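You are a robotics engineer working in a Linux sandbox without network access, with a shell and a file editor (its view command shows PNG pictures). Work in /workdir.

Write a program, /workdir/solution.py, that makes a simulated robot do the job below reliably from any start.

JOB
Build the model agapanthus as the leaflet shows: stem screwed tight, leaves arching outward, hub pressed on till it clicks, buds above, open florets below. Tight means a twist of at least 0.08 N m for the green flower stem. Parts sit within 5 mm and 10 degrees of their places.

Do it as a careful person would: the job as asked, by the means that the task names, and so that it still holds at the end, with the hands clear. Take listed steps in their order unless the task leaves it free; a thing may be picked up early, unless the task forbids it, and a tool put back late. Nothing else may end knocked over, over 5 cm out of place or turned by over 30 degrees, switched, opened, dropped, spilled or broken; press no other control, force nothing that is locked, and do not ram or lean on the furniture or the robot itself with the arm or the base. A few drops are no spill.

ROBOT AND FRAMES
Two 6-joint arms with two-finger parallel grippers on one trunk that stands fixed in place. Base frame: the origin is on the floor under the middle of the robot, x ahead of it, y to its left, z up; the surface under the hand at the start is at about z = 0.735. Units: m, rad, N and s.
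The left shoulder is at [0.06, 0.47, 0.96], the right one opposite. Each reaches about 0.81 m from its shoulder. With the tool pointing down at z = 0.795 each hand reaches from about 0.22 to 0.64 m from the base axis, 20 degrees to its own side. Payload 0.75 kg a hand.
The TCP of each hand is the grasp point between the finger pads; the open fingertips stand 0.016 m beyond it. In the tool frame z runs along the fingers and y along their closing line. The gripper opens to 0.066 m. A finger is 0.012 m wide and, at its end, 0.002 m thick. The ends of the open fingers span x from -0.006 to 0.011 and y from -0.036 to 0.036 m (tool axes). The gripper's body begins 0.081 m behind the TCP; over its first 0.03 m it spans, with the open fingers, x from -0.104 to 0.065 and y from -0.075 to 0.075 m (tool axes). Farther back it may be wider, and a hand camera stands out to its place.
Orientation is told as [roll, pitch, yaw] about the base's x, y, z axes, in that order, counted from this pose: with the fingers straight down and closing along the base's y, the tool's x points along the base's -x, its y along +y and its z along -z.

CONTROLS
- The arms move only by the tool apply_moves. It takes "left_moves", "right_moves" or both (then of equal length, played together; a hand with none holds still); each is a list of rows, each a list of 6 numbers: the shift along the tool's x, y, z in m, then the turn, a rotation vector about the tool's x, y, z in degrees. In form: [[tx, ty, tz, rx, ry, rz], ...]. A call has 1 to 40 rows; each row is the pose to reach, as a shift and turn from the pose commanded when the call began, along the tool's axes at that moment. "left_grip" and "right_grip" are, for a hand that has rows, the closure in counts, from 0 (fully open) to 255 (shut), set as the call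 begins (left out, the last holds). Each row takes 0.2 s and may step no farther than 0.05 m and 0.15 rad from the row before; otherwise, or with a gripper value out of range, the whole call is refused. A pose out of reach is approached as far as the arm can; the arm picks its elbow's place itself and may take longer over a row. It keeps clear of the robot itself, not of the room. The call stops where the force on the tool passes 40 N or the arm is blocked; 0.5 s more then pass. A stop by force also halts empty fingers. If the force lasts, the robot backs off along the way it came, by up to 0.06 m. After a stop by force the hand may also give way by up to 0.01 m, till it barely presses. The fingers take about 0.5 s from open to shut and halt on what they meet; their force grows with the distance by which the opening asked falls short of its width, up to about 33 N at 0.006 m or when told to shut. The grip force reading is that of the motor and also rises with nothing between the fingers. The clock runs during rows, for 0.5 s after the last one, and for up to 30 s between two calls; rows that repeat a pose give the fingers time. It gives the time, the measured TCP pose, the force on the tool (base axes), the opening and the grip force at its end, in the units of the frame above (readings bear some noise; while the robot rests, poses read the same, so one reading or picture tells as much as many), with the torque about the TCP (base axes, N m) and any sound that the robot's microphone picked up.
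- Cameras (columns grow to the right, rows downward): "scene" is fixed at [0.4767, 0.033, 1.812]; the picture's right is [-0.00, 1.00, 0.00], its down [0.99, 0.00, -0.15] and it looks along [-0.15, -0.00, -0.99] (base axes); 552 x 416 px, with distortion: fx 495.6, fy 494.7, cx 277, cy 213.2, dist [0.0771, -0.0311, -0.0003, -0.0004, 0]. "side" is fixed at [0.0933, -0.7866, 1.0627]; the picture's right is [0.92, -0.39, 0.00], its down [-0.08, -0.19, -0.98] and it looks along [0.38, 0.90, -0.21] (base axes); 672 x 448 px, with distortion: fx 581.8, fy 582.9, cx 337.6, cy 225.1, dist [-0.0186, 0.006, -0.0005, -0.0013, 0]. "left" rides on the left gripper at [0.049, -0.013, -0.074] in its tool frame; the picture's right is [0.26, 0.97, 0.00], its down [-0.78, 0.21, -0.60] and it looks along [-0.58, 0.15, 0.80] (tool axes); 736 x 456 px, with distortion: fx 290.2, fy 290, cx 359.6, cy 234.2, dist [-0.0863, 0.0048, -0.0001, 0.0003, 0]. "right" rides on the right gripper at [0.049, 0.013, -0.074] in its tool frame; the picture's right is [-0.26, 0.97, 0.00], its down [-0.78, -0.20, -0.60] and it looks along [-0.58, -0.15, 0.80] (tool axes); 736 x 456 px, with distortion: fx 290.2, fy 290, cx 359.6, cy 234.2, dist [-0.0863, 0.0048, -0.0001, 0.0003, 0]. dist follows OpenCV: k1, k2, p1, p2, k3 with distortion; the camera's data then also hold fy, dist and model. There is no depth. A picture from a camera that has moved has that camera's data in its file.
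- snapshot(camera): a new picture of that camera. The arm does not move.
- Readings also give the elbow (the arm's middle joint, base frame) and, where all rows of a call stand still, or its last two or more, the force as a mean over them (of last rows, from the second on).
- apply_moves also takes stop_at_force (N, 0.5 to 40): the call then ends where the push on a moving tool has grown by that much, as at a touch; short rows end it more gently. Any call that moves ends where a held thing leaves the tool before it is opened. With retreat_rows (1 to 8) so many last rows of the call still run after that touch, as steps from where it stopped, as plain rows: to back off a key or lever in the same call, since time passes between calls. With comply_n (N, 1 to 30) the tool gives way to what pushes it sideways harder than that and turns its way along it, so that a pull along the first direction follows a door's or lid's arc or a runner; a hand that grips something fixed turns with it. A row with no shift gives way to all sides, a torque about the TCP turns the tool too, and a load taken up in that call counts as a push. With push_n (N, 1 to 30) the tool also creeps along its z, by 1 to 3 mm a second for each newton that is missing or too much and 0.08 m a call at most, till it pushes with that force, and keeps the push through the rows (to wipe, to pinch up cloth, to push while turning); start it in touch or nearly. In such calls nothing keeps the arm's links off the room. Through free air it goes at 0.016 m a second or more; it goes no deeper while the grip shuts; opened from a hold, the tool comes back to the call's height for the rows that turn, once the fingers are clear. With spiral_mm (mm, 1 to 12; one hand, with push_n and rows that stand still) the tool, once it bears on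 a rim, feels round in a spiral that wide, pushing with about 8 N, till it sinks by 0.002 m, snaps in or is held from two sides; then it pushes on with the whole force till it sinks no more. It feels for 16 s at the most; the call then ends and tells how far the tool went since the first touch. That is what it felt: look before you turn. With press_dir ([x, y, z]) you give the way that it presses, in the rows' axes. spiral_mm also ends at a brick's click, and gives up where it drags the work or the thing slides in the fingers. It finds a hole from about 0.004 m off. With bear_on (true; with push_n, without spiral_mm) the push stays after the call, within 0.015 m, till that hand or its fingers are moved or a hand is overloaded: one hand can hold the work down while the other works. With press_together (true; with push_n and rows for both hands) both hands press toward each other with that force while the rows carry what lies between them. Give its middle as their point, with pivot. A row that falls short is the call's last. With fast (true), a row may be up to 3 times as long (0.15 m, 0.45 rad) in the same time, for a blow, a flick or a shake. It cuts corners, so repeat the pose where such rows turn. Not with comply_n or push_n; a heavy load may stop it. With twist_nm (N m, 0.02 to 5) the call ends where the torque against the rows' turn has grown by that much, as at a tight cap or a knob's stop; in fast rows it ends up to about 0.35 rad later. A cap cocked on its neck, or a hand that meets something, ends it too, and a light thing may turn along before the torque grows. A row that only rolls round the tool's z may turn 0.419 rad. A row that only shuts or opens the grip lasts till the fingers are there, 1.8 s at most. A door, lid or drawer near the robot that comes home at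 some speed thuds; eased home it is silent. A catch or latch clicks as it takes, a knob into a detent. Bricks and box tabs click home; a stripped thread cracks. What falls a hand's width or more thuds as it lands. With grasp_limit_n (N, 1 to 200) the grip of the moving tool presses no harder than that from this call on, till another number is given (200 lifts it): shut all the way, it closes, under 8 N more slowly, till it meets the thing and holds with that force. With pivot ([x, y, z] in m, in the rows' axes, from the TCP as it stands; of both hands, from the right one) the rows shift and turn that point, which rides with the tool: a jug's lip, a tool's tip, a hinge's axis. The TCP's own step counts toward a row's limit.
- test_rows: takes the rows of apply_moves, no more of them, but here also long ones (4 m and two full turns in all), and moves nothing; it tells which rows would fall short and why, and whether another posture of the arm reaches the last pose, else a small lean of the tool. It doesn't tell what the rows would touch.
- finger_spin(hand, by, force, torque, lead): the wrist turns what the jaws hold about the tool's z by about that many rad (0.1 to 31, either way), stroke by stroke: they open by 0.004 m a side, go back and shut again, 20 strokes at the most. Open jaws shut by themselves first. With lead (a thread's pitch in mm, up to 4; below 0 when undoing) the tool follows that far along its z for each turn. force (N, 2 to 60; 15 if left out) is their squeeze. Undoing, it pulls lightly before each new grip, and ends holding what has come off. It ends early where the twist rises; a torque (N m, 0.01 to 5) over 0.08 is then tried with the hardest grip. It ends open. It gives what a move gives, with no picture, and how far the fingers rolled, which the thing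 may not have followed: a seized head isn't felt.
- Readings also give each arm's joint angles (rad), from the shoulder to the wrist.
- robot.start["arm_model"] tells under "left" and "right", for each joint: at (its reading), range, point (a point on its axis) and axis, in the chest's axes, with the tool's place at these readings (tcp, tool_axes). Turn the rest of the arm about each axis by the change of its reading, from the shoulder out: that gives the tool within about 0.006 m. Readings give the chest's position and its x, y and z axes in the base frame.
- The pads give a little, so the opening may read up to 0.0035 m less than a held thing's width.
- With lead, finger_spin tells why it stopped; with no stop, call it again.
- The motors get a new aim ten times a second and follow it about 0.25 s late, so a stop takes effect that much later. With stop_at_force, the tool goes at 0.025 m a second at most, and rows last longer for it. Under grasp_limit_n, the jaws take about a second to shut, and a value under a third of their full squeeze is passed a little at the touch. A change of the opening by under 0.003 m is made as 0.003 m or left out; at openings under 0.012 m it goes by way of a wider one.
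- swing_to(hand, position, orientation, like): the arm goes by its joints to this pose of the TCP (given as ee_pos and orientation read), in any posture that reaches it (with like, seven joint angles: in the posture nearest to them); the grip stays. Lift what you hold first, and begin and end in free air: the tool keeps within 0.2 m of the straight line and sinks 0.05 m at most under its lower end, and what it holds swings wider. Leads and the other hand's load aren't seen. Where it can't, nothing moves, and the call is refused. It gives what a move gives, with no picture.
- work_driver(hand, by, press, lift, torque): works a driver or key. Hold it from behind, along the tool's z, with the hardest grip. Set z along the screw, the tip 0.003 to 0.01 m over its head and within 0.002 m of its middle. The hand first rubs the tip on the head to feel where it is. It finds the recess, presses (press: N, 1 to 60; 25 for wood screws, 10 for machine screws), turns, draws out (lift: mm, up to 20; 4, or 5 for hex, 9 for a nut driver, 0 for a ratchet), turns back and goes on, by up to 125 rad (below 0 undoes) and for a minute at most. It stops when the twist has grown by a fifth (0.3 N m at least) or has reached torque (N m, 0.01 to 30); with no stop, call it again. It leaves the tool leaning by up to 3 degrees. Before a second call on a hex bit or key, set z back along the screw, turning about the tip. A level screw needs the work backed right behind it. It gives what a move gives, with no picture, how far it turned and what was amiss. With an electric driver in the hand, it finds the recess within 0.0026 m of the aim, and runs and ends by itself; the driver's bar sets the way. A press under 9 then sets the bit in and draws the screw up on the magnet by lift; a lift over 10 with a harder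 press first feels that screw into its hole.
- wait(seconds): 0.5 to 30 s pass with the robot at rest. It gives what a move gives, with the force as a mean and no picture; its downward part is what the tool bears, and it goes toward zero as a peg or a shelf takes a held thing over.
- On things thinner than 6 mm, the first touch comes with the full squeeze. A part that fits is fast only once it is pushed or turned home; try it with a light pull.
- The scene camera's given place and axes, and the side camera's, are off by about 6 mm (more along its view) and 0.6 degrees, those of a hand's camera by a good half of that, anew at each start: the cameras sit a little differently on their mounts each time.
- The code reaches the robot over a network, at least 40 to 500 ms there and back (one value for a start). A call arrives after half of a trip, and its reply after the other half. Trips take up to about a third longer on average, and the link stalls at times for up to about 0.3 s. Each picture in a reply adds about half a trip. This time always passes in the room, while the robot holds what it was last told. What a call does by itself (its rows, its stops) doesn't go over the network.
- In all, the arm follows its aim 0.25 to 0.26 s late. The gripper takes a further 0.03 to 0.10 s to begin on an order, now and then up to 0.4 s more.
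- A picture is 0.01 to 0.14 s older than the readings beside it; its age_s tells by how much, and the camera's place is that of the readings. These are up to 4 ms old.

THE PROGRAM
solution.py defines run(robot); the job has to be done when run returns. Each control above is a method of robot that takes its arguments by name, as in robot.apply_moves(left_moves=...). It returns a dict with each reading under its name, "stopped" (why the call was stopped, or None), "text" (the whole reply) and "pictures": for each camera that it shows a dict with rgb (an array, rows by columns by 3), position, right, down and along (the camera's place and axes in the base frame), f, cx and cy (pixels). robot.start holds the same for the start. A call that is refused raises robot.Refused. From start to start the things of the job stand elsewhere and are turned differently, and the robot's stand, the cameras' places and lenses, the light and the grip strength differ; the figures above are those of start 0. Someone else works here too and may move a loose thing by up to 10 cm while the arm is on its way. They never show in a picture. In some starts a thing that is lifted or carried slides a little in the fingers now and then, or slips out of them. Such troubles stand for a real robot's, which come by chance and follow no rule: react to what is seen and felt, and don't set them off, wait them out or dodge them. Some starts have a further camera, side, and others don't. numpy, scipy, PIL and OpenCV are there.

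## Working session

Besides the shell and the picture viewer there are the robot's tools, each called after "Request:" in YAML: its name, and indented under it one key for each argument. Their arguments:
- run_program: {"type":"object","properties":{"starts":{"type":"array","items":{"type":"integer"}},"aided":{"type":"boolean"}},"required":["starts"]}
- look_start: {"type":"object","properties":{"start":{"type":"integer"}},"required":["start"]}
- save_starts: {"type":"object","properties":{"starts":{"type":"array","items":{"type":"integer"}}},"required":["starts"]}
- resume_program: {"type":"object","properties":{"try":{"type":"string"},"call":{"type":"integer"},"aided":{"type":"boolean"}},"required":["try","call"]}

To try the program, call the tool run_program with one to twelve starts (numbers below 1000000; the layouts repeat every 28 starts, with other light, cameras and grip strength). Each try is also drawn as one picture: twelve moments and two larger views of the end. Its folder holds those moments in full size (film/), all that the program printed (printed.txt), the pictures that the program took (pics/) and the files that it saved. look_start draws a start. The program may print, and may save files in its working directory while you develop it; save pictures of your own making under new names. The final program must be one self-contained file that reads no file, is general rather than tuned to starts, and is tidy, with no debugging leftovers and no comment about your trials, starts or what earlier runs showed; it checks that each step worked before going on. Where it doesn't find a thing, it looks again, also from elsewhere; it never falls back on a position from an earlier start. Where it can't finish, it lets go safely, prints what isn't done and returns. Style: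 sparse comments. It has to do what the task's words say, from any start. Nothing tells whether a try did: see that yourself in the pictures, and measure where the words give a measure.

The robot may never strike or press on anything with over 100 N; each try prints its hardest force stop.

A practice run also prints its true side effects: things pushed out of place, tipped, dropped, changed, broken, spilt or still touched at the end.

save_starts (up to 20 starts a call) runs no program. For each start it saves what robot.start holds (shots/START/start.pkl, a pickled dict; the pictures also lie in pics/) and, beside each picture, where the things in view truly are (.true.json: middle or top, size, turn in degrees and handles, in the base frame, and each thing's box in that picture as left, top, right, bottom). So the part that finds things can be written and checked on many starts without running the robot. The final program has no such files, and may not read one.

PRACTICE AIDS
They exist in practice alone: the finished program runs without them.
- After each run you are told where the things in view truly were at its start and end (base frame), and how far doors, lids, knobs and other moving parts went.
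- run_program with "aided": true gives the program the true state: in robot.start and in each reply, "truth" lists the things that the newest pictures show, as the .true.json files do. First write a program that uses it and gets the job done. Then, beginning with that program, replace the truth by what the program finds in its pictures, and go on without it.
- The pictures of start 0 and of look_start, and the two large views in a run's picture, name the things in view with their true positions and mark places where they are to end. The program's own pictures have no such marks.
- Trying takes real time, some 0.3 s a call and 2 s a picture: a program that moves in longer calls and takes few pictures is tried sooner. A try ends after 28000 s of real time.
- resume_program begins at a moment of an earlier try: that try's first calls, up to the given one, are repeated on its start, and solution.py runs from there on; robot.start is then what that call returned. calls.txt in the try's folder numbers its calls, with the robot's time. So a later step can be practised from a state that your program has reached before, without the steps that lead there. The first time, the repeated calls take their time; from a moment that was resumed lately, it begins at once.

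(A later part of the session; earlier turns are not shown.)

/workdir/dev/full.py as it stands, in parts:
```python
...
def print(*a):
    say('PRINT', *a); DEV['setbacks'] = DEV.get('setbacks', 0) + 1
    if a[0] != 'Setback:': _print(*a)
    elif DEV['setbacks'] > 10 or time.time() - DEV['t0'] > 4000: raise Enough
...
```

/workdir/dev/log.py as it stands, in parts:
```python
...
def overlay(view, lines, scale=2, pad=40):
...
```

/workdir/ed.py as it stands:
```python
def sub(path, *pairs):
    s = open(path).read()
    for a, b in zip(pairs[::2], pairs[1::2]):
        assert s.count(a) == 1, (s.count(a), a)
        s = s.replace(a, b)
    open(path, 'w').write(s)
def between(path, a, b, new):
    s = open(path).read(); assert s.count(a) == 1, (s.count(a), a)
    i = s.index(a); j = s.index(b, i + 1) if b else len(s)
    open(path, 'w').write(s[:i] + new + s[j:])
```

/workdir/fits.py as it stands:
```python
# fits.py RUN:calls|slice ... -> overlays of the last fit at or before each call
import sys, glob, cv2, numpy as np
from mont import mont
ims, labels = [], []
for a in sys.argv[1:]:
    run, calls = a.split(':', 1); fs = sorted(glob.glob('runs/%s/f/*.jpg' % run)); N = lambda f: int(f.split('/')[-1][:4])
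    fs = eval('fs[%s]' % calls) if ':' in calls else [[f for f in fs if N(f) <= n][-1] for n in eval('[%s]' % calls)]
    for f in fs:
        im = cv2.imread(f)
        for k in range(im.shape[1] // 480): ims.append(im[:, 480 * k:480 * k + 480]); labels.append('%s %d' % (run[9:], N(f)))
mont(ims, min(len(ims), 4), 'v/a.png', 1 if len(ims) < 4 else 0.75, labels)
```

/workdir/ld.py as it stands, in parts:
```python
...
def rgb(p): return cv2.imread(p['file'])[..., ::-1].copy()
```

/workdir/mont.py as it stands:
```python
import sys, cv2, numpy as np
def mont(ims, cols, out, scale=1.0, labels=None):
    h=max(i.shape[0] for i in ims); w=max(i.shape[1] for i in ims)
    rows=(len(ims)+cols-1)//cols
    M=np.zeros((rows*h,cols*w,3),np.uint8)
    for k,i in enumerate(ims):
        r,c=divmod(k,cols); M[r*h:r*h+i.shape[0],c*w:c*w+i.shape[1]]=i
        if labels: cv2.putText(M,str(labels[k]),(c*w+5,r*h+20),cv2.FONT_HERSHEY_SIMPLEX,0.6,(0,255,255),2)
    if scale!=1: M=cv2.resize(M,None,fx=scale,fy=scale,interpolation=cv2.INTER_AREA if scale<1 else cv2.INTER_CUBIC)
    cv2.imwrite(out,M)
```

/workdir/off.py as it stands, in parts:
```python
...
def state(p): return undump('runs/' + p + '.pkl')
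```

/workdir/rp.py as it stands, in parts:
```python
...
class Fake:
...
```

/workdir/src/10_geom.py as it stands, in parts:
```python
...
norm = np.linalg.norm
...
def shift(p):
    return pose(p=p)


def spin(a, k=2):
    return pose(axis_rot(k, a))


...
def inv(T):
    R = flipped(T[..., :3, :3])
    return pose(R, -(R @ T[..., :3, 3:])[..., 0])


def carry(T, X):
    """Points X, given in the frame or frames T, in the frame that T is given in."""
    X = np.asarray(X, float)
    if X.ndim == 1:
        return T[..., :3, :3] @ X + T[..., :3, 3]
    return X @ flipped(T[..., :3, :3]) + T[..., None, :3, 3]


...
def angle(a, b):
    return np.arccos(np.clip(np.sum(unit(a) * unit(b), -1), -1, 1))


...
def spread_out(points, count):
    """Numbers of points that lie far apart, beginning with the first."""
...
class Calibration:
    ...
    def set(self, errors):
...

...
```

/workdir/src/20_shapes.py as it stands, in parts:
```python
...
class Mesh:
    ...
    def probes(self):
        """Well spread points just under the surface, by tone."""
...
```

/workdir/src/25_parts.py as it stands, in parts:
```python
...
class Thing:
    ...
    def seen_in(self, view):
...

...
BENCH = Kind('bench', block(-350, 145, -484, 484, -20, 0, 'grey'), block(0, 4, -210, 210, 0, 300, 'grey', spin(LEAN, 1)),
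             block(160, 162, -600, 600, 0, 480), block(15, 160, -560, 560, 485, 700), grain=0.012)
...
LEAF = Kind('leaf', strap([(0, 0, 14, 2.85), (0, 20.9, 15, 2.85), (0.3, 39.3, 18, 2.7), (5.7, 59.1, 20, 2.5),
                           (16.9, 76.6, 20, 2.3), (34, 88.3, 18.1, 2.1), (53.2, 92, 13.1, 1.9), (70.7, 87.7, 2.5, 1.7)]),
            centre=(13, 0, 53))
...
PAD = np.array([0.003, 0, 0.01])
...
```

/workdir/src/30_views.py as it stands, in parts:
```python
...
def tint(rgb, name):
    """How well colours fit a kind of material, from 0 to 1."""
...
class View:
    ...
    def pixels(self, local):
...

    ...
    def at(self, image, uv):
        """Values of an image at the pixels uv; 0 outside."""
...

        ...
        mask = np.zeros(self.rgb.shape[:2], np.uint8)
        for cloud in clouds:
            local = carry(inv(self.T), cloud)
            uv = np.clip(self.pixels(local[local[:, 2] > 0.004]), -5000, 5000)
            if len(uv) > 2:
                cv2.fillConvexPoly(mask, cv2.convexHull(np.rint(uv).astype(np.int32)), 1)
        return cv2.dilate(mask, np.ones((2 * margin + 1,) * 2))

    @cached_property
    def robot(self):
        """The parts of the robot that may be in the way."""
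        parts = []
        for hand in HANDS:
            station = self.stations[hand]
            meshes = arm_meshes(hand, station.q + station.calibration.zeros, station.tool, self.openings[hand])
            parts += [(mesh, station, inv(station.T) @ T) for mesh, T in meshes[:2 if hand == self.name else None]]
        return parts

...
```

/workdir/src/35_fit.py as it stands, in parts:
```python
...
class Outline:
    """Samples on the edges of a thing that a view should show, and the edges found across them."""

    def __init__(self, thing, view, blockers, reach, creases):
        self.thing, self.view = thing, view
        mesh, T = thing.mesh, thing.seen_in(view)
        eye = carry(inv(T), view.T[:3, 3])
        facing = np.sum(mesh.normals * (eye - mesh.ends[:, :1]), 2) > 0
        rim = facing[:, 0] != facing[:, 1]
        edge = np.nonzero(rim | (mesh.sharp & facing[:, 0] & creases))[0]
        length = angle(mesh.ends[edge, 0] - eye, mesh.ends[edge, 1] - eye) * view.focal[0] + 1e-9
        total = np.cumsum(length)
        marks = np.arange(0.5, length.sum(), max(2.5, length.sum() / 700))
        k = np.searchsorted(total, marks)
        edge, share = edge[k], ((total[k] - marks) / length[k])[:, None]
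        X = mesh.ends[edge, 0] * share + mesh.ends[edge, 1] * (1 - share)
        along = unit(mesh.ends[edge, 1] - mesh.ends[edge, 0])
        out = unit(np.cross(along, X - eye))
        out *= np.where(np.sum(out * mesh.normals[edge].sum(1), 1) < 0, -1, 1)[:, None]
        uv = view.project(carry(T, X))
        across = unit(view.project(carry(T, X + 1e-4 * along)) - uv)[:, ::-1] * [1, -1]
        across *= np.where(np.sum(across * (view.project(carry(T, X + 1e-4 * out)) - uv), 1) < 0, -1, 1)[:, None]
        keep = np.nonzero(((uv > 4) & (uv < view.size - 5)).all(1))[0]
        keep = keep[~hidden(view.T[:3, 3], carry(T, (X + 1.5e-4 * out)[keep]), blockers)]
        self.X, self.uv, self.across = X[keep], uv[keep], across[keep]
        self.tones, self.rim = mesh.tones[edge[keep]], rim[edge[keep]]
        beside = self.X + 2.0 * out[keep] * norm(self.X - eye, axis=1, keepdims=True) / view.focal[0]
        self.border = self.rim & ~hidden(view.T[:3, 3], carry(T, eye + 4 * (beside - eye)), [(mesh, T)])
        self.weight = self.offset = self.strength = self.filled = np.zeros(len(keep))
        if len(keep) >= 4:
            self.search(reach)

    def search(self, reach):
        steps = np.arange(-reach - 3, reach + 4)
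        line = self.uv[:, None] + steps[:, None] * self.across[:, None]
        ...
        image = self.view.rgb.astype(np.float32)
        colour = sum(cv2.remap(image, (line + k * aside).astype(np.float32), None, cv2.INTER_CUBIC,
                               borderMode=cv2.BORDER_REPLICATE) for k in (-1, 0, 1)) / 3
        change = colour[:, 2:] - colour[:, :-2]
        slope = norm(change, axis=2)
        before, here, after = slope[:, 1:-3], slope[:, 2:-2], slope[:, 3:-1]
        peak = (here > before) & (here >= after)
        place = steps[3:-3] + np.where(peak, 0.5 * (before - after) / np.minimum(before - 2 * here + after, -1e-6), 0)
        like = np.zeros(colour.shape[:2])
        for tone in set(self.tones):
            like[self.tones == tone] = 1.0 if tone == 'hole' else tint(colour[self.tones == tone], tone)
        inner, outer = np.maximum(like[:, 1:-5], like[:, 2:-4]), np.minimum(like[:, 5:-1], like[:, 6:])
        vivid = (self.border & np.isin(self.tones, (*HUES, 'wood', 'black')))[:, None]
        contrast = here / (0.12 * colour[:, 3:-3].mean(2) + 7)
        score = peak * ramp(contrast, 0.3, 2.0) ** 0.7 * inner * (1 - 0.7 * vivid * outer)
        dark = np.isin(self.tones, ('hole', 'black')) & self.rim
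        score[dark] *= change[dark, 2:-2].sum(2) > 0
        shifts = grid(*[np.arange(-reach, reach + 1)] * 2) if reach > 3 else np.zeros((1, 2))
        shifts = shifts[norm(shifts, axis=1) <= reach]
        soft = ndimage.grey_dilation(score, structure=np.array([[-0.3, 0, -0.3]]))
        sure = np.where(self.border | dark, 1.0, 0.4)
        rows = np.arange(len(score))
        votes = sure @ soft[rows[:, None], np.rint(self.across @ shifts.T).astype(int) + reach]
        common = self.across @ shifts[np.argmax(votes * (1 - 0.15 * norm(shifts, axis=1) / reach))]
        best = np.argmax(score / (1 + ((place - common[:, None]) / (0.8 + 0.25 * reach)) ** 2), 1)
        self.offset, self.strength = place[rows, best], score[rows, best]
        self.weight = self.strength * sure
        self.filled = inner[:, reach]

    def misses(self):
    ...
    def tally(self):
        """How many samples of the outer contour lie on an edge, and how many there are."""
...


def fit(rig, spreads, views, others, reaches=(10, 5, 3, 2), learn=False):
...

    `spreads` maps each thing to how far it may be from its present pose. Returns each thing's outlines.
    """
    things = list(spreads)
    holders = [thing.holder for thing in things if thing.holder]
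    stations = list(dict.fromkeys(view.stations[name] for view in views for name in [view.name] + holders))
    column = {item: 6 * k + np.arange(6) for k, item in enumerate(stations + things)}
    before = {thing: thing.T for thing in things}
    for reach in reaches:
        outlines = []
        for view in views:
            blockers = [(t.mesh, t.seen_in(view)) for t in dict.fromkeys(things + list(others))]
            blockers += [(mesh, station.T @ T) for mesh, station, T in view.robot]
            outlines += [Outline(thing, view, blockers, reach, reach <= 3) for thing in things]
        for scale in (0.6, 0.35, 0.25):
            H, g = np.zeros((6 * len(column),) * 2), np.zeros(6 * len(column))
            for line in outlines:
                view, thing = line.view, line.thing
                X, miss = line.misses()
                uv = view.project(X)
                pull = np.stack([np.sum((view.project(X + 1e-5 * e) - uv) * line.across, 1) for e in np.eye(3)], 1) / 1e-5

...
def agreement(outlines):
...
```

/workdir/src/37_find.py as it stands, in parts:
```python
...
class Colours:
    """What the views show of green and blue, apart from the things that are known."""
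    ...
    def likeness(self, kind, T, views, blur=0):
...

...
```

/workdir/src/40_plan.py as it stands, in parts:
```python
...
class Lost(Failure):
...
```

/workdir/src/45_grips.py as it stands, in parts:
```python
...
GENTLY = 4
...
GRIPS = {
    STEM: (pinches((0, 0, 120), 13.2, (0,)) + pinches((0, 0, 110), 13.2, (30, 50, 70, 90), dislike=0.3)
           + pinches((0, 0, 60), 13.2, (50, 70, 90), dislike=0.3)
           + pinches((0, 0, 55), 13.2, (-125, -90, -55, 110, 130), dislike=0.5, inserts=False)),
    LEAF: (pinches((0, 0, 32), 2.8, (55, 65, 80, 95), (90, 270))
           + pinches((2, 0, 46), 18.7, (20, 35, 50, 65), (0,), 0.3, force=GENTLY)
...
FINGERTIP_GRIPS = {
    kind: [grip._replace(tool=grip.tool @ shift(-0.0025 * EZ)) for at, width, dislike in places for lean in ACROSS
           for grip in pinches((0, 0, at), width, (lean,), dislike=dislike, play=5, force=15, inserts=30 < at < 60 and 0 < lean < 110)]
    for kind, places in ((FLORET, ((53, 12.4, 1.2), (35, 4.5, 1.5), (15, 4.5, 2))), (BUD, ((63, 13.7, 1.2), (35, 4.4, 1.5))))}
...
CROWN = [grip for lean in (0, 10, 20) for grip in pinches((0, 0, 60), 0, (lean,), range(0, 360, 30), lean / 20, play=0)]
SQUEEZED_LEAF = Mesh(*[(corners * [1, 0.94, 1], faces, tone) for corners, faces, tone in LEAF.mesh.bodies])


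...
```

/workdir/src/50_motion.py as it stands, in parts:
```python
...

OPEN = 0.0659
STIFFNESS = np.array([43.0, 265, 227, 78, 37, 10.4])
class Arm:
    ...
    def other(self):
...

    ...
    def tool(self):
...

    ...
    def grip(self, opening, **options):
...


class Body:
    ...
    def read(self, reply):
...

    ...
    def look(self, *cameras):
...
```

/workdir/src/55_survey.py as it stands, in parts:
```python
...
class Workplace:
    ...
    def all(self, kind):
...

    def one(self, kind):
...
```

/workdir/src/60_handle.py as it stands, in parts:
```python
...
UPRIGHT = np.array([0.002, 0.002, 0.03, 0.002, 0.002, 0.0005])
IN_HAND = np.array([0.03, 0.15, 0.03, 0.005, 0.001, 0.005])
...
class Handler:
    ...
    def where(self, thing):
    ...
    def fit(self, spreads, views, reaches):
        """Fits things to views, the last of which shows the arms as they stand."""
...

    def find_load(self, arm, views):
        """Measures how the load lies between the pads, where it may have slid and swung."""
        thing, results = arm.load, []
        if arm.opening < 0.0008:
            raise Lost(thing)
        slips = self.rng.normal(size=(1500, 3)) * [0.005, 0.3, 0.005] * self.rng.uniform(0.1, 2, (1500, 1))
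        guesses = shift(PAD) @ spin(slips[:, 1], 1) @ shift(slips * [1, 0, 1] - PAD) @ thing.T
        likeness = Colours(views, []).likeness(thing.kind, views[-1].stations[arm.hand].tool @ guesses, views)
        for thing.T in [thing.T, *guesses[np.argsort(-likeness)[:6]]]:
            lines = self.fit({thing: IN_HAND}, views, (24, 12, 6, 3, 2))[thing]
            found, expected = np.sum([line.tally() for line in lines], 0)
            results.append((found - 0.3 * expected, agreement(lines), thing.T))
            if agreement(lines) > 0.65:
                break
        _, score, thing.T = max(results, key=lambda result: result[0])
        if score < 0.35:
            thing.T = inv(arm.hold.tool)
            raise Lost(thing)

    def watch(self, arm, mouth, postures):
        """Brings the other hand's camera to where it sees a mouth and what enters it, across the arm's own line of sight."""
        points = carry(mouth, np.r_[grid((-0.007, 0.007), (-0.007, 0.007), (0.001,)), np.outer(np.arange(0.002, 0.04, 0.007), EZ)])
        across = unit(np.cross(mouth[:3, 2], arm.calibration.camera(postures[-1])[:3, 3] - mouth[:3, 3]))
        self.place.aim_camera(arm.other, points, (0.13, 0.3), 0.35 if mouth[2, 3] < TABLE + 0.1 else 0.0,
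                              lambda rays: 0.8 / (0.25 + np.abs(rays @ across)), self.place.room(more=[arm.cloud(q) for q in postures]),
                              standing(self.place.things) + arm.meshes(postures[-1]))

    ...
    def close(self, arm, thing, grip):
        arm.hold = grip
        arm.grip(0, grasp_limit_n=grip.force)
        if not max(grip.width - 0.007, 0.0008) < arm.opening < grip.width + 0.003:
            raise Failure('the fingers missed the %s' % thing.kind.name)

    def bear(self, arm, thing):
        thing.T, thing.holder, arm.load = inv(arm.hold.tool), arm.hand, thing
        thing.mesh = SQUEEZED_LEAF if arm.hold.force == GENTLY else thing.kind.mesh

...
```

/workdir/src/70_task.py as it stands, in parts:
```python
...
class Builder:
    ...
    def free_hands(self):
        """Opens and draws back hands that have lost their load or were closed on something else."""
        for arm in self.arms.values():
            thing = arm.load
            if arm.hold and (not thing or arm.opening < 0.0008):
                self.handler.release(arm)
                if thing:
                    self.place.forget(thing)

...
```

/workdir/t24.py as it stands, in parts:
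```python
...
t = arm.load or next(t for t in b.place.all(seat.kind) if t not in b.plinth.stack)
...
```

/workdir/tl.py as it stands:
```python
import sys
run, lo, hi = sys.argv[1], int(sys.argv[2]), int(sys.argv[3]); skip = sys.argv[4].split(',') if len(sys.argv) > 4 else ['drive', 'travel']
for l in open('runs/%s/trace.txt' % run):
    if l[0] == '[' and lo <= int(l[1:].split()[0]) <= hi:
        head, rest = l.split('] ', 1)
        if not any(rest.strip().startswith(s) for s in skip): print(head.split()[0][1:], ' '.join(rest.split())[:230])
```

```bash
cd /workdir; python tl.py 031_start12 279 300 travel,POINT,confirm | cut -c1-200;  python tl.py 031_start3 468 505 travel,POINT,confirm,drive | cut -c1-200 | head -24; python tl.py 031_start13 497 526 travel,POINT,confirm,drive | cut -c1-200
```

```text
279 measure [0.72] leaf [28.9 -1. 33.2] z[-0.84 0.02 -0.55] yaw -90 in right
279 INSERT leaf right 0.4
281 measure [0.95] plinth [355. 87.6 735. ] z[0. 0. 1.] yaw -1
284 measure [0.53 0.93] leaf [26.4 -1.1 33.6] z[-0.84 0. -0.54] yaw -89 in right plinth [354.8 87.6 735. ] z[ 0. -0. 1.] yaw -1
284 measure [0.47] leaf [27.8 -1. 31.8] z[-0.87 0.02 -0.5 ] yaw -90 in right
284 measure [0.56] leaf [29. -0.7 29.2] z[-0.89 0.02 -0.46] yaw -90 in right
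284 measure [0.51] leaf [30.2 -0.6 29.3] z[-0.89 0.01 -0.45] yaw -90 in right
284 measure [0.51] leaf [30.2 -0.6 29.2] z[-0.89 0.01 -0.45] yaw -90 in right
284 measure [0.52] leaf [30.2 -0.6 29.3] z[-0.89 0.01 -0.45] yaw -90 in right
284 measure [0.52] leaf [28.6 -0.9 29. ] z[-0.89 0.03 -0.46] yaw -91 in right
284 measure [0.56] leaf [29.1 -0.7 29.1] z[-0.89 0.02 -0.46] yaw -90 in right
284 measure [0.51 0.93] leaf [29.3 -0.6 28.4] z[-0.89 0.02 -0.46] yaw -90 in right plinth [354.8 87.6 735. ] z[ 0. -0. 1.] yaw -1
284 sight aside 3.5 over mouth 20.6 turn 5.5
285 drive 6 [-0.3 -0.6 1.1] [0.1 1.4 0.8] 0.0013
287 measure [0.49 0.96] leaf [28.1 -0.7 27.7] z[-0.91 0.02 -0.41] yaw -90 in right plinth [354.9 87.6 735.3] z[-0. -0. 1.] yaw -1
287 measure [0.51] leaf [28.9 -0.6 28.5] z[-0.91 0. -0.41] yaw -89 in right
287 measure [0.33] leaf [29.9 -0.2 29. ] z[-0.9 0.04 -0.43] yaw -94 in right
287 measure [0.33] leaf [30.8 -0.2 29.1] z[-0.91 0.04 -0.42] yaw -93 in right
287 measure [0.34] leaf [29.8 0.3 29.1] z[-0.9 0.02 -0.43] yaw -94 in right
287 measure [0.34] leaf [30.5 -0.5 28.9] z[-0.9 0.05 -0.42] yaw -94 in right
287 measure [0.54] leaf [27.8 -0.7 28.2] z[-0.91 0.01 -0.41] yaw -90 in right
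287 measure [0.49] leaf [29.7 -0.4 28.7] z[-0.92 -0. -0.4 ] yaw -89 in right
287 measure [0.5 0.96] leaf [28. -0.7 27.5] z[-0.91 0.02 -0.41] yaw -90 in right plinth [354.9 87.7 735.3] z[-0. -0. 1.] yaw -1
287 sight aside 0.8 over mouth 8.9 turn 3.6
288 drive 4 [-0.3 0.1 1.2] [0.4 0.7 0.8] 0.0013
289 drive 1 [-0.2 -0.7 -2.1] [ 2.5 2.5 -1. ] 0.0013
290 drive 1 [-0.7 -0.7 -1.4] [-2.5 -2.9 -0.4] 0.0013
291 drive 1 [0.3 0.4 0.3] [-2.3 -1.4 -0.2] 0.0013
293 measure [0.45 0.97] leaf [27.6 -0.7 27.3] z[-0.93 0.02 -0.37] yaw -90 in right plinth [354.9 87.6 735.2] z[-0. -0. 1.] yaw -1
293 measure [0.41] leaf [26.8 -0.9 27.6] z[-0.93 0.02 -0.37] yaw -90 in right
293 measure [0.34] leaf [30.8 0.3 28.7] z[-0.93 0.01 -0.38] yaw -92 in right
293 measure [0.41] leaf [26.7 -0.9 27.6] z[-0.93 0.02 -0.37] yaw -90 in right
293 measure [0.32] leaf [29.9 0.3 28.8] z[-0.92 0. -0.38] yaw -92 in right
293 measure [0.46] leaf [27.1 -0.7 27.8] z[-0.93 0.01 -0.37] yaw -89 in right
293 measure [0.42] leaf [27. -0.8 27.6] z[-0.93 0.02 -0.37] yaw -90 in right
293 measure [0.33] leaf [29.7 -0.4 28.6] z[-0.93 0.02 -0.38] yaw -92 in right
293 measure [0.43 0.97] leaf [27.8 -0.5 26.8] z[-0.93 0.01 -0.36] yaw -89 in right plinth [354.9 87.6 735.2] z[-0. -0. 1.] yaw -1
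293 sight aside 0.1 over mouth 3.0 turn 3.0
294 drive 4 [0.5 0.9 4.5] [-0.6 0.2 2. ] 0.0013
296 measure [0.36 0.97] leaf [29.3 -1.1 27.8] z[-0.94 0.04 -0.34] yaw -91 in right plinth [355. 87.7 735.2] z[-0. -0. 1.] yaw -1
296 measure [0.4] leaf [28.4 -0.9 27.9] z[-0.94 0.03 -0.33] yaw -90 in right
296 measure [0.43] leaf [28.3 -0.9 27.7] z[-0.94 0.03 -0.33] yaw -91 in right
296 measure [0.4] leaf [28.4 -0.9 27.7] z[-0.94 0.02 -0.33] yaw -90 in right
296 measure [0.42] leaf [28.3 -0.9 27.8] z[-0.94 0.02 -0.33] yaw -90 in right
296 measure [0.41] leaf [28.3 -0.9 27.7] z[-0.94 0.03 -0.33] yaw -91 in right
296 measure [0.39] leaf [27.6 -1.1 27.6] z[-0.94 0.04 -0.33] yaw -91 in right
296 measure [0.42] leaf [28.3 -0.9 27.7] z[-0.94 0.03 -0.33] yaw -90 in right
296 measure [0.36 0.97] leaf [29.9 -0.8 26.7] z[-0.95 0.03 -0.31] yaw -91 in right plinth [354.9 87.7 735.2] z[-0. -0. 1.] yaw -1
297 drive 9 [ 0.1 -0.6 -0.3] [-0.3 -0.8 -2. ] 0.0013
297 PRINT Setback: the leaf is not where it should be
298 PUTDOWN right
468 measure [0.88] leaf [14.1 -0.4 53.9] z[-0.32 0.01 -0.95] yaw -0 in right
468 INSERT leaf right 0.5
472 measure [0.93] plinth [346.7 43.3 735.1] z[-0. 0. 1.] yaw 2
475 measure [0.61 0.94] leaf [11.2 0.2 53.4] z[-0.28 -0.01 -0.96] yaw 1 in right plinth [346.8 43. 734.8] z[-0. 0. 1.] yaw 2
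475 sight aside 3.7 over mouth 19.7 turn 2.6
478 measure [0.61 0.89] leaf [11.2 0.5 54.7] z[-0.27 -0.02 -0.96] yaw 0 in right plinth [346.9 42.9 734.8] z[-0. 0. 1.] yaw 2
478 sight aside 0.7 over mouth 6.1 turn 1.2
486 measure [0.67 0.92] leaf [10.7 0.3 55.3] z[-0.26 -0.01 -0.97] yaw -1 in right plinth [347.1 43. 734.4] z[-0. 0. 1.] yaw 2
486 sight aside 0.7 over mouth 3.0 turn 2.1
494 measure [0.7 0.91] leaf [10.6 0.2 55.2] z[-0.26 -0.01 -0.97] yaw -1 in right plinth [347.2 43. 734.4] z[0. 0. 1.] yaw 2
494 sight aside 0.3 over mouth 3.4 turn 0.1
497 measure [0.96 0.92] leaf [10.7 0.2 51.9] z[-0.25 -0. -0.97] yaw -0 in right plinth [347. 42.9 734.8] z[-0. 0. 1.] yaw 2
497 sight aside 1.9 over mouth 0.5 turn 0.6
500 measure [0.93 0.92] leaf [10.4 0. 50.6] z[-0.25 0. -0.97] yaw -0 in right plinth [347.3 43. 735. ] z[-0. 0. 1.] yaw 2
500 sight aside 1.8 over mouth 0.5 turn 0.4
503 measure [0.35 0.92] leaf [ 8.6 1. 47.2] z[-0.21 -0.01 -0.98] yaw 2 in right plinth [347.1 43.3 734.8] z[-0. 0. 1.] yaw 2
503 measure [0.32] leaf [ 8.7 0.9 46.6] z[-0.21 0.02 -0.98] yaw -1 in right
503 measure [0.36] leaf [22. 0.4 48. ] z[-0.89 0.03 -0.45] yaw -4 in right
503 measure [0.33] leaf [28.9 1.1 32.5] z[-0.95 0.03 -0.3 ] yaw -11 in right
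503 measure [0.13] leaf [-11.5 0.6 52.7] z[-0.03 0.04 -1. ] yaw 0 in right
503 measure [0.12] leaf [-47.7 -0.4 53.5] z[ 0.38 0.02 -0.92] yaw 2 in right
503 measure [0.13] leaf [-12.1 0.4 54.4] z[-0.01 0.04 -1. ] yaw -1 in right
503 measure [0.08] leaf [-7. 0.5 54.6] z[-0.17 0.05 -0.98] yaw -3 in right
503 measure [0.39 0.9 ] leaf [17.3 0.6 47.4] z[-0.87 0.02 -0.5 ] yaw -1 in right plinth [347. 43. 735.1] z[-0. 0. 1.] yaw 2
497 measure [0.94] plinth [387.5 91.1 734.6] z[-0. -0. 1.] yaw 86
497 HOLDS True stem [0.2 0.7 0.3]
497 HOLDS True leaf [0.4 0.1 3.6]
497 HOLDS True leaf [0.6 0.4 3.6]
497 HOLDS True leaf [0.5 0.1 3.3]
497 HOLDS True leaf [0.5 0. 3.8]
497 TAKE hub [323.4 -72.5 733.9] z[0.01 0.03 1. ] yaw 77 right 15 0.3
499 measure [0.92] hub [324.1 -71.8 733.9] z[-0. 0. 1.] yaw 76
502 measure [0.9] hub [323.9 -71.5 734. ] z[-0. -0. 1.] yaw 76
504 measure [0.91] hub [323.9 -71.5 734. ] z[-0. 0. 1.] yaw 76
506 grip right 0.0086
508 measure [0.82] hub [ 9.8 -0.5 54.7] z[-0.62 -0. -0.79] yaw -137 in right
508 INSERT hub right 0.0
510 measure [0.] plinth [387.5 91.1 734.6] z[-0. -0. 1.] yaw 86
510 measure [0.] plinth [387.5 91.1 734.6] z[-0. -0. 1.] yaw 86
510 PRINT Setback: the plinth is not where it should be
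515 CLOSEUPS [0.387 0.091 0.765] []
524 measure [0.96] plinth [387.8 91. 734.7] z[-0. -0. 1.] yaw 85
524 HOLDS True stem [0.2 0.6 0.2]
524 HOLDS True leaf [0.4 0.1 3.7]
524 HOLDS True leaf [0.5 0.6 3.3]
524 HOLDS True leaf [0.5 0.1 3.5]
524 HOLDS True leaf [0.3 0.1 3.6]
524 INSERT hub right 0.0
526 measure [0.] plinth [387.8 91. 734.7] z[-0. -0. 1.] yaw 85
526 measure [0.] plinth [387.8 91. 734.7] z[-0. -0. 1.] yaw 85
526 PRINT Setback: the plinth is not where it should be
```

```bash
cd /workdir
python fits.py 031_start12:279,287,430 031_start3:478,497,503; python tl.py 031_start8 1010 1075 travel,drive,sight,POINT,grip,HOLDS,confirm,CLOSEUPS | cut -c1-200 | head -30
```

```text
1014 measure [0.97] plinth [380.2 -93. 735. ] z[-0. 0. 1.] yaw 11
1014 TAKE bud [541.5 491.1 724.5] z[ 0.03 -0.93 0.38] yaw -166 left 7 0.4
1016 measure [0.46] bud [542.7 490.6 724.5] z[ 0.03 -0.92 0.38] yaw -166
1016 measure [0.38] bud [542.5 491.5 724.5] z[ 0.03 -0.92 0.39] yaw -166
1016 PRINT Setback: the bud is not where it should be
1035 measure [0.97] plinth [379.5 -93.1 735. ] z[-0. 0. 1.] yaw 11
1035 TAKE bud [542.6 492.2 721.1] z[ 0.02 -0.92 0.39] yaw -166 left 7 1.0
1037 measure [0.64] bud [542.9 492. 721.1] z[ 0.01 -0.92 0.4 ] yaw -166
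1040 measure [0.59] bud [543.2 492.5 720.9] z[ 0.03 -0.92 0.4 ] yaw -166
1045 measure [0.58] bud [544.2 492.9 720.3] z[ 0.02 -0.91 0.4 ] yaw -166
1046 apply_moves {'stopped': 'stopped in row 12 (left hand): the force on the tool passed its limit at 42 N (the readings are from after the stop); the commanded pose is now the measured one', 'stops 
1047 apply_moves {'stops so far': '1, the hardest at 42 N'}
1047 PRINT Setback: the left arm stopped: stopped in row 12 (left hand): the force on the tool passed its limit at 42 N (the readings are from after the stop); the commanded pose is now the measured o
1048 wait {'stops so far': '1, the hardest at 42 N'}
1048 TAKE bud [544.2 492.9 720.3] z[ 0.02 -0.91 0.4 ] yaw -166 left 7 1.0
1049 apply_moves {'stops so far': '1, the hardest at 42 N'}
1050 swing_to {'stops so far': '1, the hardest at 42 N'}
1051 apply_moves {'stops so far': '1, the hardest at 42 N'}
1052 apply_moves {'stops so far': '1, the hardest at 42 N'}
1053 measure [0.67] bud [546.1 493.4 720.4] z[ 0.01 -0.91 0.41] yaw -166
1054 apply_moves {'stops so far': '1, the hardest at 42 N'}
1055 apply_moves {'stops so far': '1, the hardest at 42 N'}
1056 measure [0.65] bud [546.3 493.7 720.6] z[ 0.01 -0.91 0.41] yaw -166
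1057 apply_moves {'stops so far': '1, the hardest at 42 N'}
1058 apply_moves {'stops so far': '1, the hardest at 42 N'}
1059 apply_moves {'stops so far': '1, the hardest at 42 N'}
1060 apply_moves {'stops so far': '1, the hardest at 42 N'}
1061 measure [0.63] bud [546.5 493.8 720.4] z[ 0.02 -0.91 0.42] yaw -165
1062 apply_moves {'stops so far': '1, the hardest at 42 N'}
1063 apply_moves {'stops so far': '1, the hardest at 42 N'}
```

View /workdir/v/a.png

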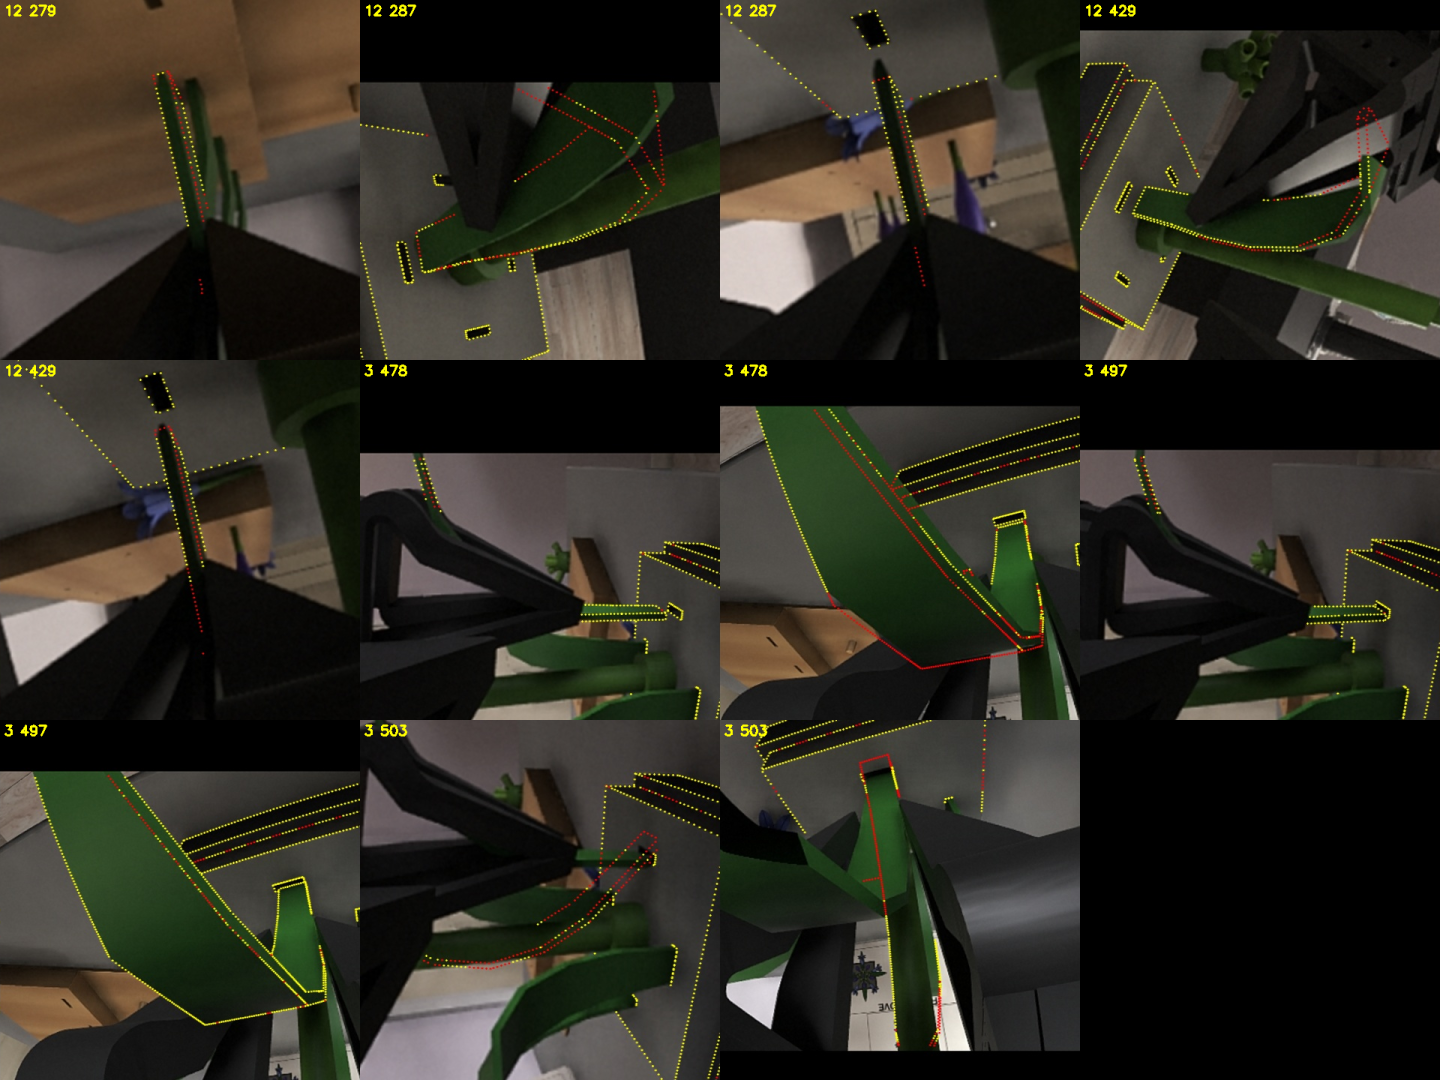

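```bash
cd /workdir
cp -r src src_031
cat > e_.py <<'E'
from ed import *
sub('src/30_views.py', '''    @cached_property
    def robot(self):''', '''    def silhouettes(self, meshes, tone):
        """A mask of the pixels that the bodies of a tone cover."""
        mask = np.zeros(self.rgb.shape[:2], np.uint8)
        for mesh, T in meshes:
            for corners, faces, _ in (body for body in mesh.bodies if body[2] in (tone, 'ragged ' + tone)):
                local = carry(inv(self.T) @ T, corners)
                front = faces[(np.linalg.det(local[faces]) < 0) & (local[faces, 2] > 0.004).all(1)]
                cv2.fillPoly(mask, np.rint(np.clip(self.pixels(local), -5000, 5000)).astype(np.int32)[front], 1)
        return mask

    @cached_property
    def robot(self):''')
sub('src/35_fit.py', '''    def __init__(self, thing, view, blockers, reach, creases):''', '''    def __init__(self, thing, view, blockers, rivals, reach):''',
 '(mesh.sharp & facing[:, 0] & creases)', '(mesh.sharp & facing[:, 0] & (reach <= 3))',
 '''self.strength = self.filled = np.zeros(len(keep))
        if len(keep) >= 4:
            self.search(reach)

    def search(self, reach):
''', '''self.strength = np.zeros(len(keep))
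        if len(keep) >= 4:
            self.search(reach, rivals)

    def search(self, reach, rivals):
        """Looks for the edges. `rivals` holds, by hue, masks of the other things that might be mistaken for this one."""
''',
'''        like = np.zeros(colour.shape[:2])
        for tone in set(self.tones):
            like[self.tones == tone] = 1.0 if tone == 'hole' else tint(colour[self.tones == tone], tone)
''', '''        like, rival = np.zeros((2, *colour.shape[:2]))
        for tone in set(self.tones):
            some = self.tones == tone
            like[some] = 1.0 if tone == 'hole' else tint(colour[some], tone)
            rival[some] = self.view.at(rivals[tone], line[some]) if tone in rivals else 0
''',
'(1 - 0.7 * vivid * outer)', '(1 - 0.7 * vivid * np.abs(outer - rival[:, :-6]))',
'''        sure = np.where(self.border | dark, 1.0, 0.4)''', '''        self.border &= ~rival[:, reach:reach + 6].any(1)
        sure = np.where(self.border | dark, 1.0, 0.4)''',
'''        self.filled = inner[:, reach]
''', '',
'''    for reach in reaches:
        outlines = []
        for view in views:
            blockers = [(t.mesh, t.seen_in(view)) for t in dict.fromkeys(things + list(others))]
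''', '''    present = dict.fromkeys(things + list(others))
    rivals = {(view, thing): {hue: view.silhouettes([(t.mesh, t.seen_in(view)) for t in present if t is not thing], hue)
                              for hue in thing.kind.mesh.probes} for view in views for thing in things}
    for reach in reaches:
        outlines = []
        for view in views:
            blockers = [(t.mesh, t.seen_in(view)) for t in present]
''', 'Outline(thing, view, blockers, reach, reach <= 3)', 'Outline(thing, view, blockers, rivals[view, thing], reach)')
E
python e_.py; grep -n "filled" src/*.py dev/*.py; cat t24.py; cat sv.sh; tail -22 off.py
```

```text
from rp import *
run, lo, hi, hand, gi = sys.argv[1], int(sys.argv[2]), int(sys.argv[3]), sys.argv[4], int(sys.argv[5])
b = ck(run, lo); F = Fake(run); h = b.handler; arm = b.arms[hand]
name = max((f for f in os.listdir('runs/%s/d' % run) if f[:3] in ('flo', 'lea', 'bud') and int(f[:-4].split('_')[1]) <= lo), key=lambda f: int(f[:-4].split('_')[1]))
seat = b.seats[int(name.split('_')[0].lstrip('floretabud'))]
t = arm.load or next(t for t in b.place.all(seat.kind) if t not in b.plinth.stack)
if not arm.load: arm.hold = GRIPS[seat.kind][gi]; h.bear(arm, t)
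seat.base.move(shift((b.plinth.T[:3, 3] - seat.base.T[:3, 3]) * [1, 1, 0]) @ seat.base.T)
S = tagged(run, 'sight', lo, hi)
for n in range(S[0], hi + 1):
    if n in S:
        V = F.look(b.body, n); o = h.fit({t: IN_HAND, seat.base: UPRIGHT}, V, (24, 10, 5, 3, 2))
        print(n, 'S', ((inv(seat.T) @ h.where(t))[:3, 3] * 1e3).round(1), (seat.base.T[:3, 3] * 1e3).round(1), (t.T[:3, 3] * 1e3).round(1), *[(v.station.deviation[3:] * 1e3).round(1) for v in V], np.round([agreement(l) for l in o.values()], 2))
    elif F.L[n]['call'] != 'snapshot':
        b.body.read(F.L[n]); print(n, ' ', ((inv(seat.T) @ h.where(t))[:3, 3] * 1e3).round(1))
export OMP_NUM_THREADS=1 OPENBLAS_NUM_THREADS=1
ls -d runs/*/d/views_*.pkl | cut -d/ -f2 | xargs -P2 -I{} sh -c "python ${1:-sv.py} {} 2>&1 | tail -${2:-2} | cut -c1-700"
    for v in V:
        for s in v.stations.values(): s.refresh()
    return L,rig,V,pts
def mosaic(V,T,xr,yr,res,near=8,gridstep=0.01):
    c=carry(T,[np.mean(xr),np.mean(yr),0])
    O=[(norm(v.T[:3,3]-c)/max(0.05,abs(unit(v.T[:3,3]-c)@T[:3,2])),ortho(v,T,xr,yr,res)) for v in V]
    O=sorted([o for o in O if o[1][1].mean()>0.6],key=lambda o:o[0])[:near]
    A=np.array([np.where(m[...,None]>0,i,np.nan) for _,(i,m) in O])
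    im=np.nan_to_num(np.nanmedian(A,0)).astype(np.uint8).copy()
    ticks(im,xr,yr,res,gridstep)
    return im
def ticks(im,xr,yr,res,gs):
    for x in np.arange(np.ceil(xr[0]/gs),xr[1]/gs):
        for y in np.arange(np.ceil(yr[0]/gs),yr[1]/gs):
            cv2.circle(im,(int(round((x*gs-xr[0])/res)),int(round((y*gs-yr[0])/res))),3 if x==0 and y==0 else 2 if x%5==0 and y%5==0 else 1,(0,0,255),-1)
def calls(run):
    f=open(f'runs/{run}/log.pkl','rb'); L=[]
    while True:
        try: L.append(pickle.load(f))
        except EOFError: return L
exec(compile(open('dev/log.py').read(), 'dev/log.py', 'exec'))
def state(p): return undump('runs/' + p + '.pkl')
```

```bash
cd /workdir; cat > e_.py <<'E'
from ed import *
between('src/60_handle.py', '    def find_load(self, arm, views):', '    def watch(self', '''    def find_load(self, arm, views):
        """Measures how the load lies between the pads, where it may have slid and swung."""
        thing, results = arm.load, []
        if arm.opening < SHUT:
            raise Lost(thing)

        def guesses(starts):
            yield starts[0]
            slips = self.rng.normal(size=(2000, 3)) * [0.005, 0.3, 0.005] * self.rng.uniform(0.1, 2, (2000, 1))
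            poses = shift(PAD) @ spin(slips[:, 1], 1) @ shift(slips * [1, 0, 1] - PAD) @ self.rng.choice(starts, 2000)
            colours = Colours(views, [other for other in self.place.things if other is not thing and other.kind is not BENCH])
            poses = poses[np.argsort(-colours.likeness(thing.kind, views[-1].stations[arm.hand].tool @ poses, views))[:30]]
            yield from poses[spread_out(carry(poses, thing.mesh.probes[thing.kind.hue]).reshape(30, -1), 6)]

        for thing.T in guesses([thing.T, inv(arm.hold.tool)]):
            lines = self.fit({thing: IN_HAND}, views, (24, 12, 6, 3, 2))[thing]
            found, expected = np.sum([line.tally() for line in lines], 0)
            results.append((found - 0.3 * expected, agreement(lines), thing.T))
            if agreement(lines) > 0.8:
                break
        _, score, thing.T = max(results, key=lambda result: result[0])
        if score < 0.35:
            thing.T = inv(arm.hold.tool)
            raise Lost(thing)

''')
sub('src/60_handle.py', "max(grip.width - 0.007, 0.0008)", "max(grip.width - 0.007, SHUT)",
 "SQUEEZED_LEAF if arm.hold.force == GENTLY else thing.kind.mesh", "squeezed(thing.kind.mesh, (arm.opening + 0.0011) / arm.hold.width) if arm.hold.force == GENTLY else thing.kind.mesh")
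sub('src/70_task.py', 'arm.opening < 0.0008', 'arm.opening < SHUT')
sub('src/50_motion.py', 'OPEN = 0.0659', 'OPEN, SHUT = 0.0659, 0.0002')
sub('src/45_grips.py', "SQUEEZED_LEAF = Mesh(*[(corners * [1, 0.94, 1], faces, tone) for corners, faces, tone in LEAF.mesh.bodies])\n", '''

def squeezed(mesh, share):
    return Mesh(*[(corners * [1, min(share, 1), 1], faces, tone) for corners, faces, tone in mesh.bodies])
''')
E
python e_.py; grep -n -A6 "def between" ed.py
cat > t31.py <<'E'
# replay of the first two sights of each insertion: logged agreement -> new
from rp import *
import re
run = sys.argv[1]; kinds = sys.argv[2].split(','); F = Fake(run); T = [(int(l[1:].split()[0]), l.split('] ', 1)[1].strip()) for l in open('runs/%s/trace.txt' % run) if l[0] == '[']
nums = lambda s: np.array(re.findall(r'-?\d+\.?\d*', s), float)
for i, (n, l) in enumerate(T):
    if l.startswith('POINT') and 'recover' not in l: name, take = l.split()[1], None
    if l.startswith('TAKE'): take, gi = nums(l)[:3] / 1000, int(l.split()[-2])
    if l.startswith('PASS'): gi = int(l.split()[2])
    if l.startswith('INSERT') and take is not None and l.split()[1] in kinds:
        b = state('%s/d/%s' % (run, name)); h = b.handler; arm = b.arms[l.split()[2]]; seat = b.seats[int(nums(name)[0])]
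        t = min(b.place.all(seat.kind), key=lambda t: norm(t.T[:3, 3] - take)); arm.hold = (GRIPS[t.kind] + FINGERTIP_GRIPS.get(t.kind, []))[gi]
        S = [k for k in range(i, min(i + 60, len(T))) if T[k][1].startswith('sight')][:2]
        if not S: continue
        t0 = time.time(); out = []
        try:
            V = F.look(b.body, n); h.bear(arm, t); h.find_load(arm, V)
            for k in S:
                V = F.look(b.body, T[k][0])
                if k == S[0]: h.fit({seat.base: UPRIGHT}, V, (10, 5, 3)); h.find_load(arm, V)
                o = h.fit({t: IN_HAND, seat.base: UPRIGHT}, V, (10, 5, 3, 2)); old = nums(T[k - 1][1])
                out.append('%.2f,%.2f>%.2f,%.2f d%.1f' % (*old[:2], *[agreement(x) for x in o.values()], norm(old[2:5] - t.T[:3, 3] * 1e3)))
        except Lost: out.append('LOST')
        print(run[9:], n, t.kind.name, gi, *out, 'swing %.0f' % np.degrees(angle(t.T[:3, 2], arm.hold.tool[2, :3])), '%.1fs' % (time.time() - t0))
E
export OMP_NUM_THREADS=1 OPENBLAS_NUM_THREADS=1; echo 12 3 0 6 | tr ' ' '\n' | xargs -P2 -I{} sh -c "python t31.py 031_start{} leaf,hub 2>&1 | tail -12"
```

```text
7:def between(path, a, b, new):
8-    s = open(path).read(); assert s.count(a) == 1, (s.count(a), a)
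9-    i = s.index(a); j = s.index(b, i + 1) if b else len(s)
10-    open(path, 'w').write(s[:i] + new + s[j:])
12 279 leaf 1 0.51,0.93>0.64,0.93 d0.9 0.50,0.96>0.72,0.96 d1.1 swing 3 1.1s
12 421 leaf 1 0.56,0.93>0.63,0.93 d0.6 0.56,0.96>0.56,0.96 d1.0 swing 3 0.9s
12 592 leaf 0 0.91,0.93>0.88,0.93 d0.2 0.79,0.95>0.88,0.94 d0.1 swing 3 1.0s
12 653 leaf 8 0.78,0.93>0.69,0.93 d0.4 0.75,0.94>0.69,0.94 d0.4 swing 2 1.4s
3 271 leaf 1 0.73,0.90>0.70,0.90 d0.4 0.78,0.91>0.76,0.91 d0.1 swing 1 1.4s
3 322 leaf 14 0.89,0.94>0.83,0.95 d1.0 0.92,0.97>0.84,0.97 d0.8 swing 1 0.5s
3 386 leaf 0 0.82,0.94>0.81,0.93 d0.1 0.77,0.93>0.76,0.93 d0.1 swing 2 1.4s
3 468 leaf 8 0.61,0.94>0.85,0.96 d1.0 0.61,0.89>0.87,0.91 d0.6 swing 5 0.8s
3 555 leaf 14 0.94,0.95>0.87,0.97 d0.8 0.96,0.95>0.90,0.96 d0.8 swing 2 0.8s
3 610 hub 5 0.95,0.80>0.94,0.82 d0.0 0.93,0.84>0.94,0.84 d0.1 swing 0 0.5s
0 240 leaf 14 0.84,0.94>0.83,0.93 d0.1 0.80,0.94>0.80,0.94 d0.1 swing 1 0.5s
0 426 leaf 8 0.75,0.94>0.84,0.93 d0.1 0.77,0.96>0.80,0.96 d0.2 swing 1 0.5s
6 293 leaf 1 0.76,0.95>0.79,0.95 d0.3 0.70,0.92>0.72,0.92 d0.4 swing 2 1.3s
6 345 leaf 0 0.68,0.90>0.66,0.91 d0.2 0.67,0.91>0.61,0.91 d0.2 swing 2 1.2s
6 402 leaf 26 0.71,0.95>0.74,0.94 d0.3 0.72,0.95>0.73,0.95 d0.1 swing 5 1.5s
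6 454 leaf 14 0.87,0.93>0.89,0.95 d0.5 0.86,0.97>0.85,0.97 d0.6 swing 1 0.5s
6 560 leaf 26 0.77,0.94>0.77,0.94 d0.1 0.72,0.92>0.75,0.92 d0.2 swing 4 1.0s
6 651 hub 0 0.92,0.88>0.92,0.87 d0.0 0.91,0.92>0.91,0.92 d0.1 swing 1 0.6s
```

```bash
cd /workdir
python - <<'E'
s = open('t31.py').read()
s = s.replace("        except Lost: out", '''            if 'scale' in sys.argv and arm.hold.force == GENTLY:
                out = ['open %.1f' % (arm.opening * 1e3), 'w', arm.hold.width]
                for sc in (0.85, 0.88, 0.91, 0.94, 0.97, 1):
                    t.mesh = squeezed(LEAF.mesh, sc); out.append('%.2f' % agreement(h.fit({t: IN_HAND}, V, (10, 5, 3, 2))[t]))
            if str(n) in sys.argv: IMS += [overlay(v, [x for x in o[t] if x.view is v]) for v in V]; mont(IMS, 4, 'v/a.png', 0.8)
        except Lost: out''').replace("nums = lambda", "IMS = []\nnums = lambda")
open('t31.py', 'w').write(s)
E
export OMP_NUM_THREADS=1 OPENBLAS_NUM_THREADS=1; echo 12 3 0 6 8 10 | tr ' ' '\n' | xargs -P2 -I{} sh -c "python t31.py 031_start{} leaf scale 2>&1 | grep open"; python t31.py 031_start12 leaf 279 421 > /dev/null
```

```text
12 653 leaf 8 open 16.8 w 0.018699999999999998 0.77 0.75 0.70 0.60 0.63 0.54 swing 2 1.9s
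3 322 leaf 14 open 18.1 w 0.02 0.70 0.86 0.97 0.96 0.90 0.76 swing 1 0.9s
3 468 leaf 8 open 16.9 w 0.018699999999999998 0.76 0.86 0.95 0.94 0.84 0.76 swing 5 1.3s
3 555 leaf 14 open 18.1 w 0.02 0.85 0.88 0.95 0.96 0.92 0.82 swing 2 1.1s
0 240 leaf 14 open 17.8 w 0.02 0.96 0.96 0.96 0.93 0.88 0.84 swing 2 0.9s
0 426 leaf 8 open 16.3 w 0.018699999999999998 0.90 0.93 0.92 0.75 0.70 0.62 swing 2 1.0s
8 211 leaf 20 open 17.9 w 0.02 0.90 0.96 0.94 0.93 0.87 0.84 swing 2 0.8s
8 250 leaf 14 open 17.4 w 0.02 0.96 0.93 0.91 0.86 0.76 0.72 swing 3 0.8s
8 300 leaf 14 open 17.2 w 0.02 0.97 0.95 0.93 0.80 0.76 0.73 swing 2 0.9s
8 354 leaf 8 open 16.4 w 0.018699999999999998 0.87 0.89 0.86 0.84 0.73 0.67 swing 2 1.5s
6 454 leaf 14 open 17.9 w 0.02 0.90 0.89 0.93 0.92 0.88 0.78 swing 2 0.9s
10 316 leaf 14 open 18.1 w 0.02 0.81 0.87 0.89 0.89 0.81 0.74 swing 2 1.5s
10 367 leaf 20 open 18.2 w 0.02 0.84 0.92 0.93 0.91 0.85 0.81 swing 2 0.9s
10 405 leaf 14 open 17.5 w 0.02 0.77 0.91 0.90 0.84 0.76 0.71 swing 3 0.9s
10 452 leaf 8 open 16.8 w 0.018699999999999998 0.67 0.78 0.90 0.88 0.79 0.72 swing 6 1.9s
```

```bash
cd /workdir; sed -i 's/(arm.opening + 0.0011) \/ arm.hold.width/(arm.opening + 0.0002) \/ arm.hold.width/' src/60_handle.py; grep -n "squeezed" src/60_handle.py | cut -c1-80
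```

```text
149:        thing.mesh = squeezed(thing.kind.mesh, (arm.opening + 0.0002) / arm.
```

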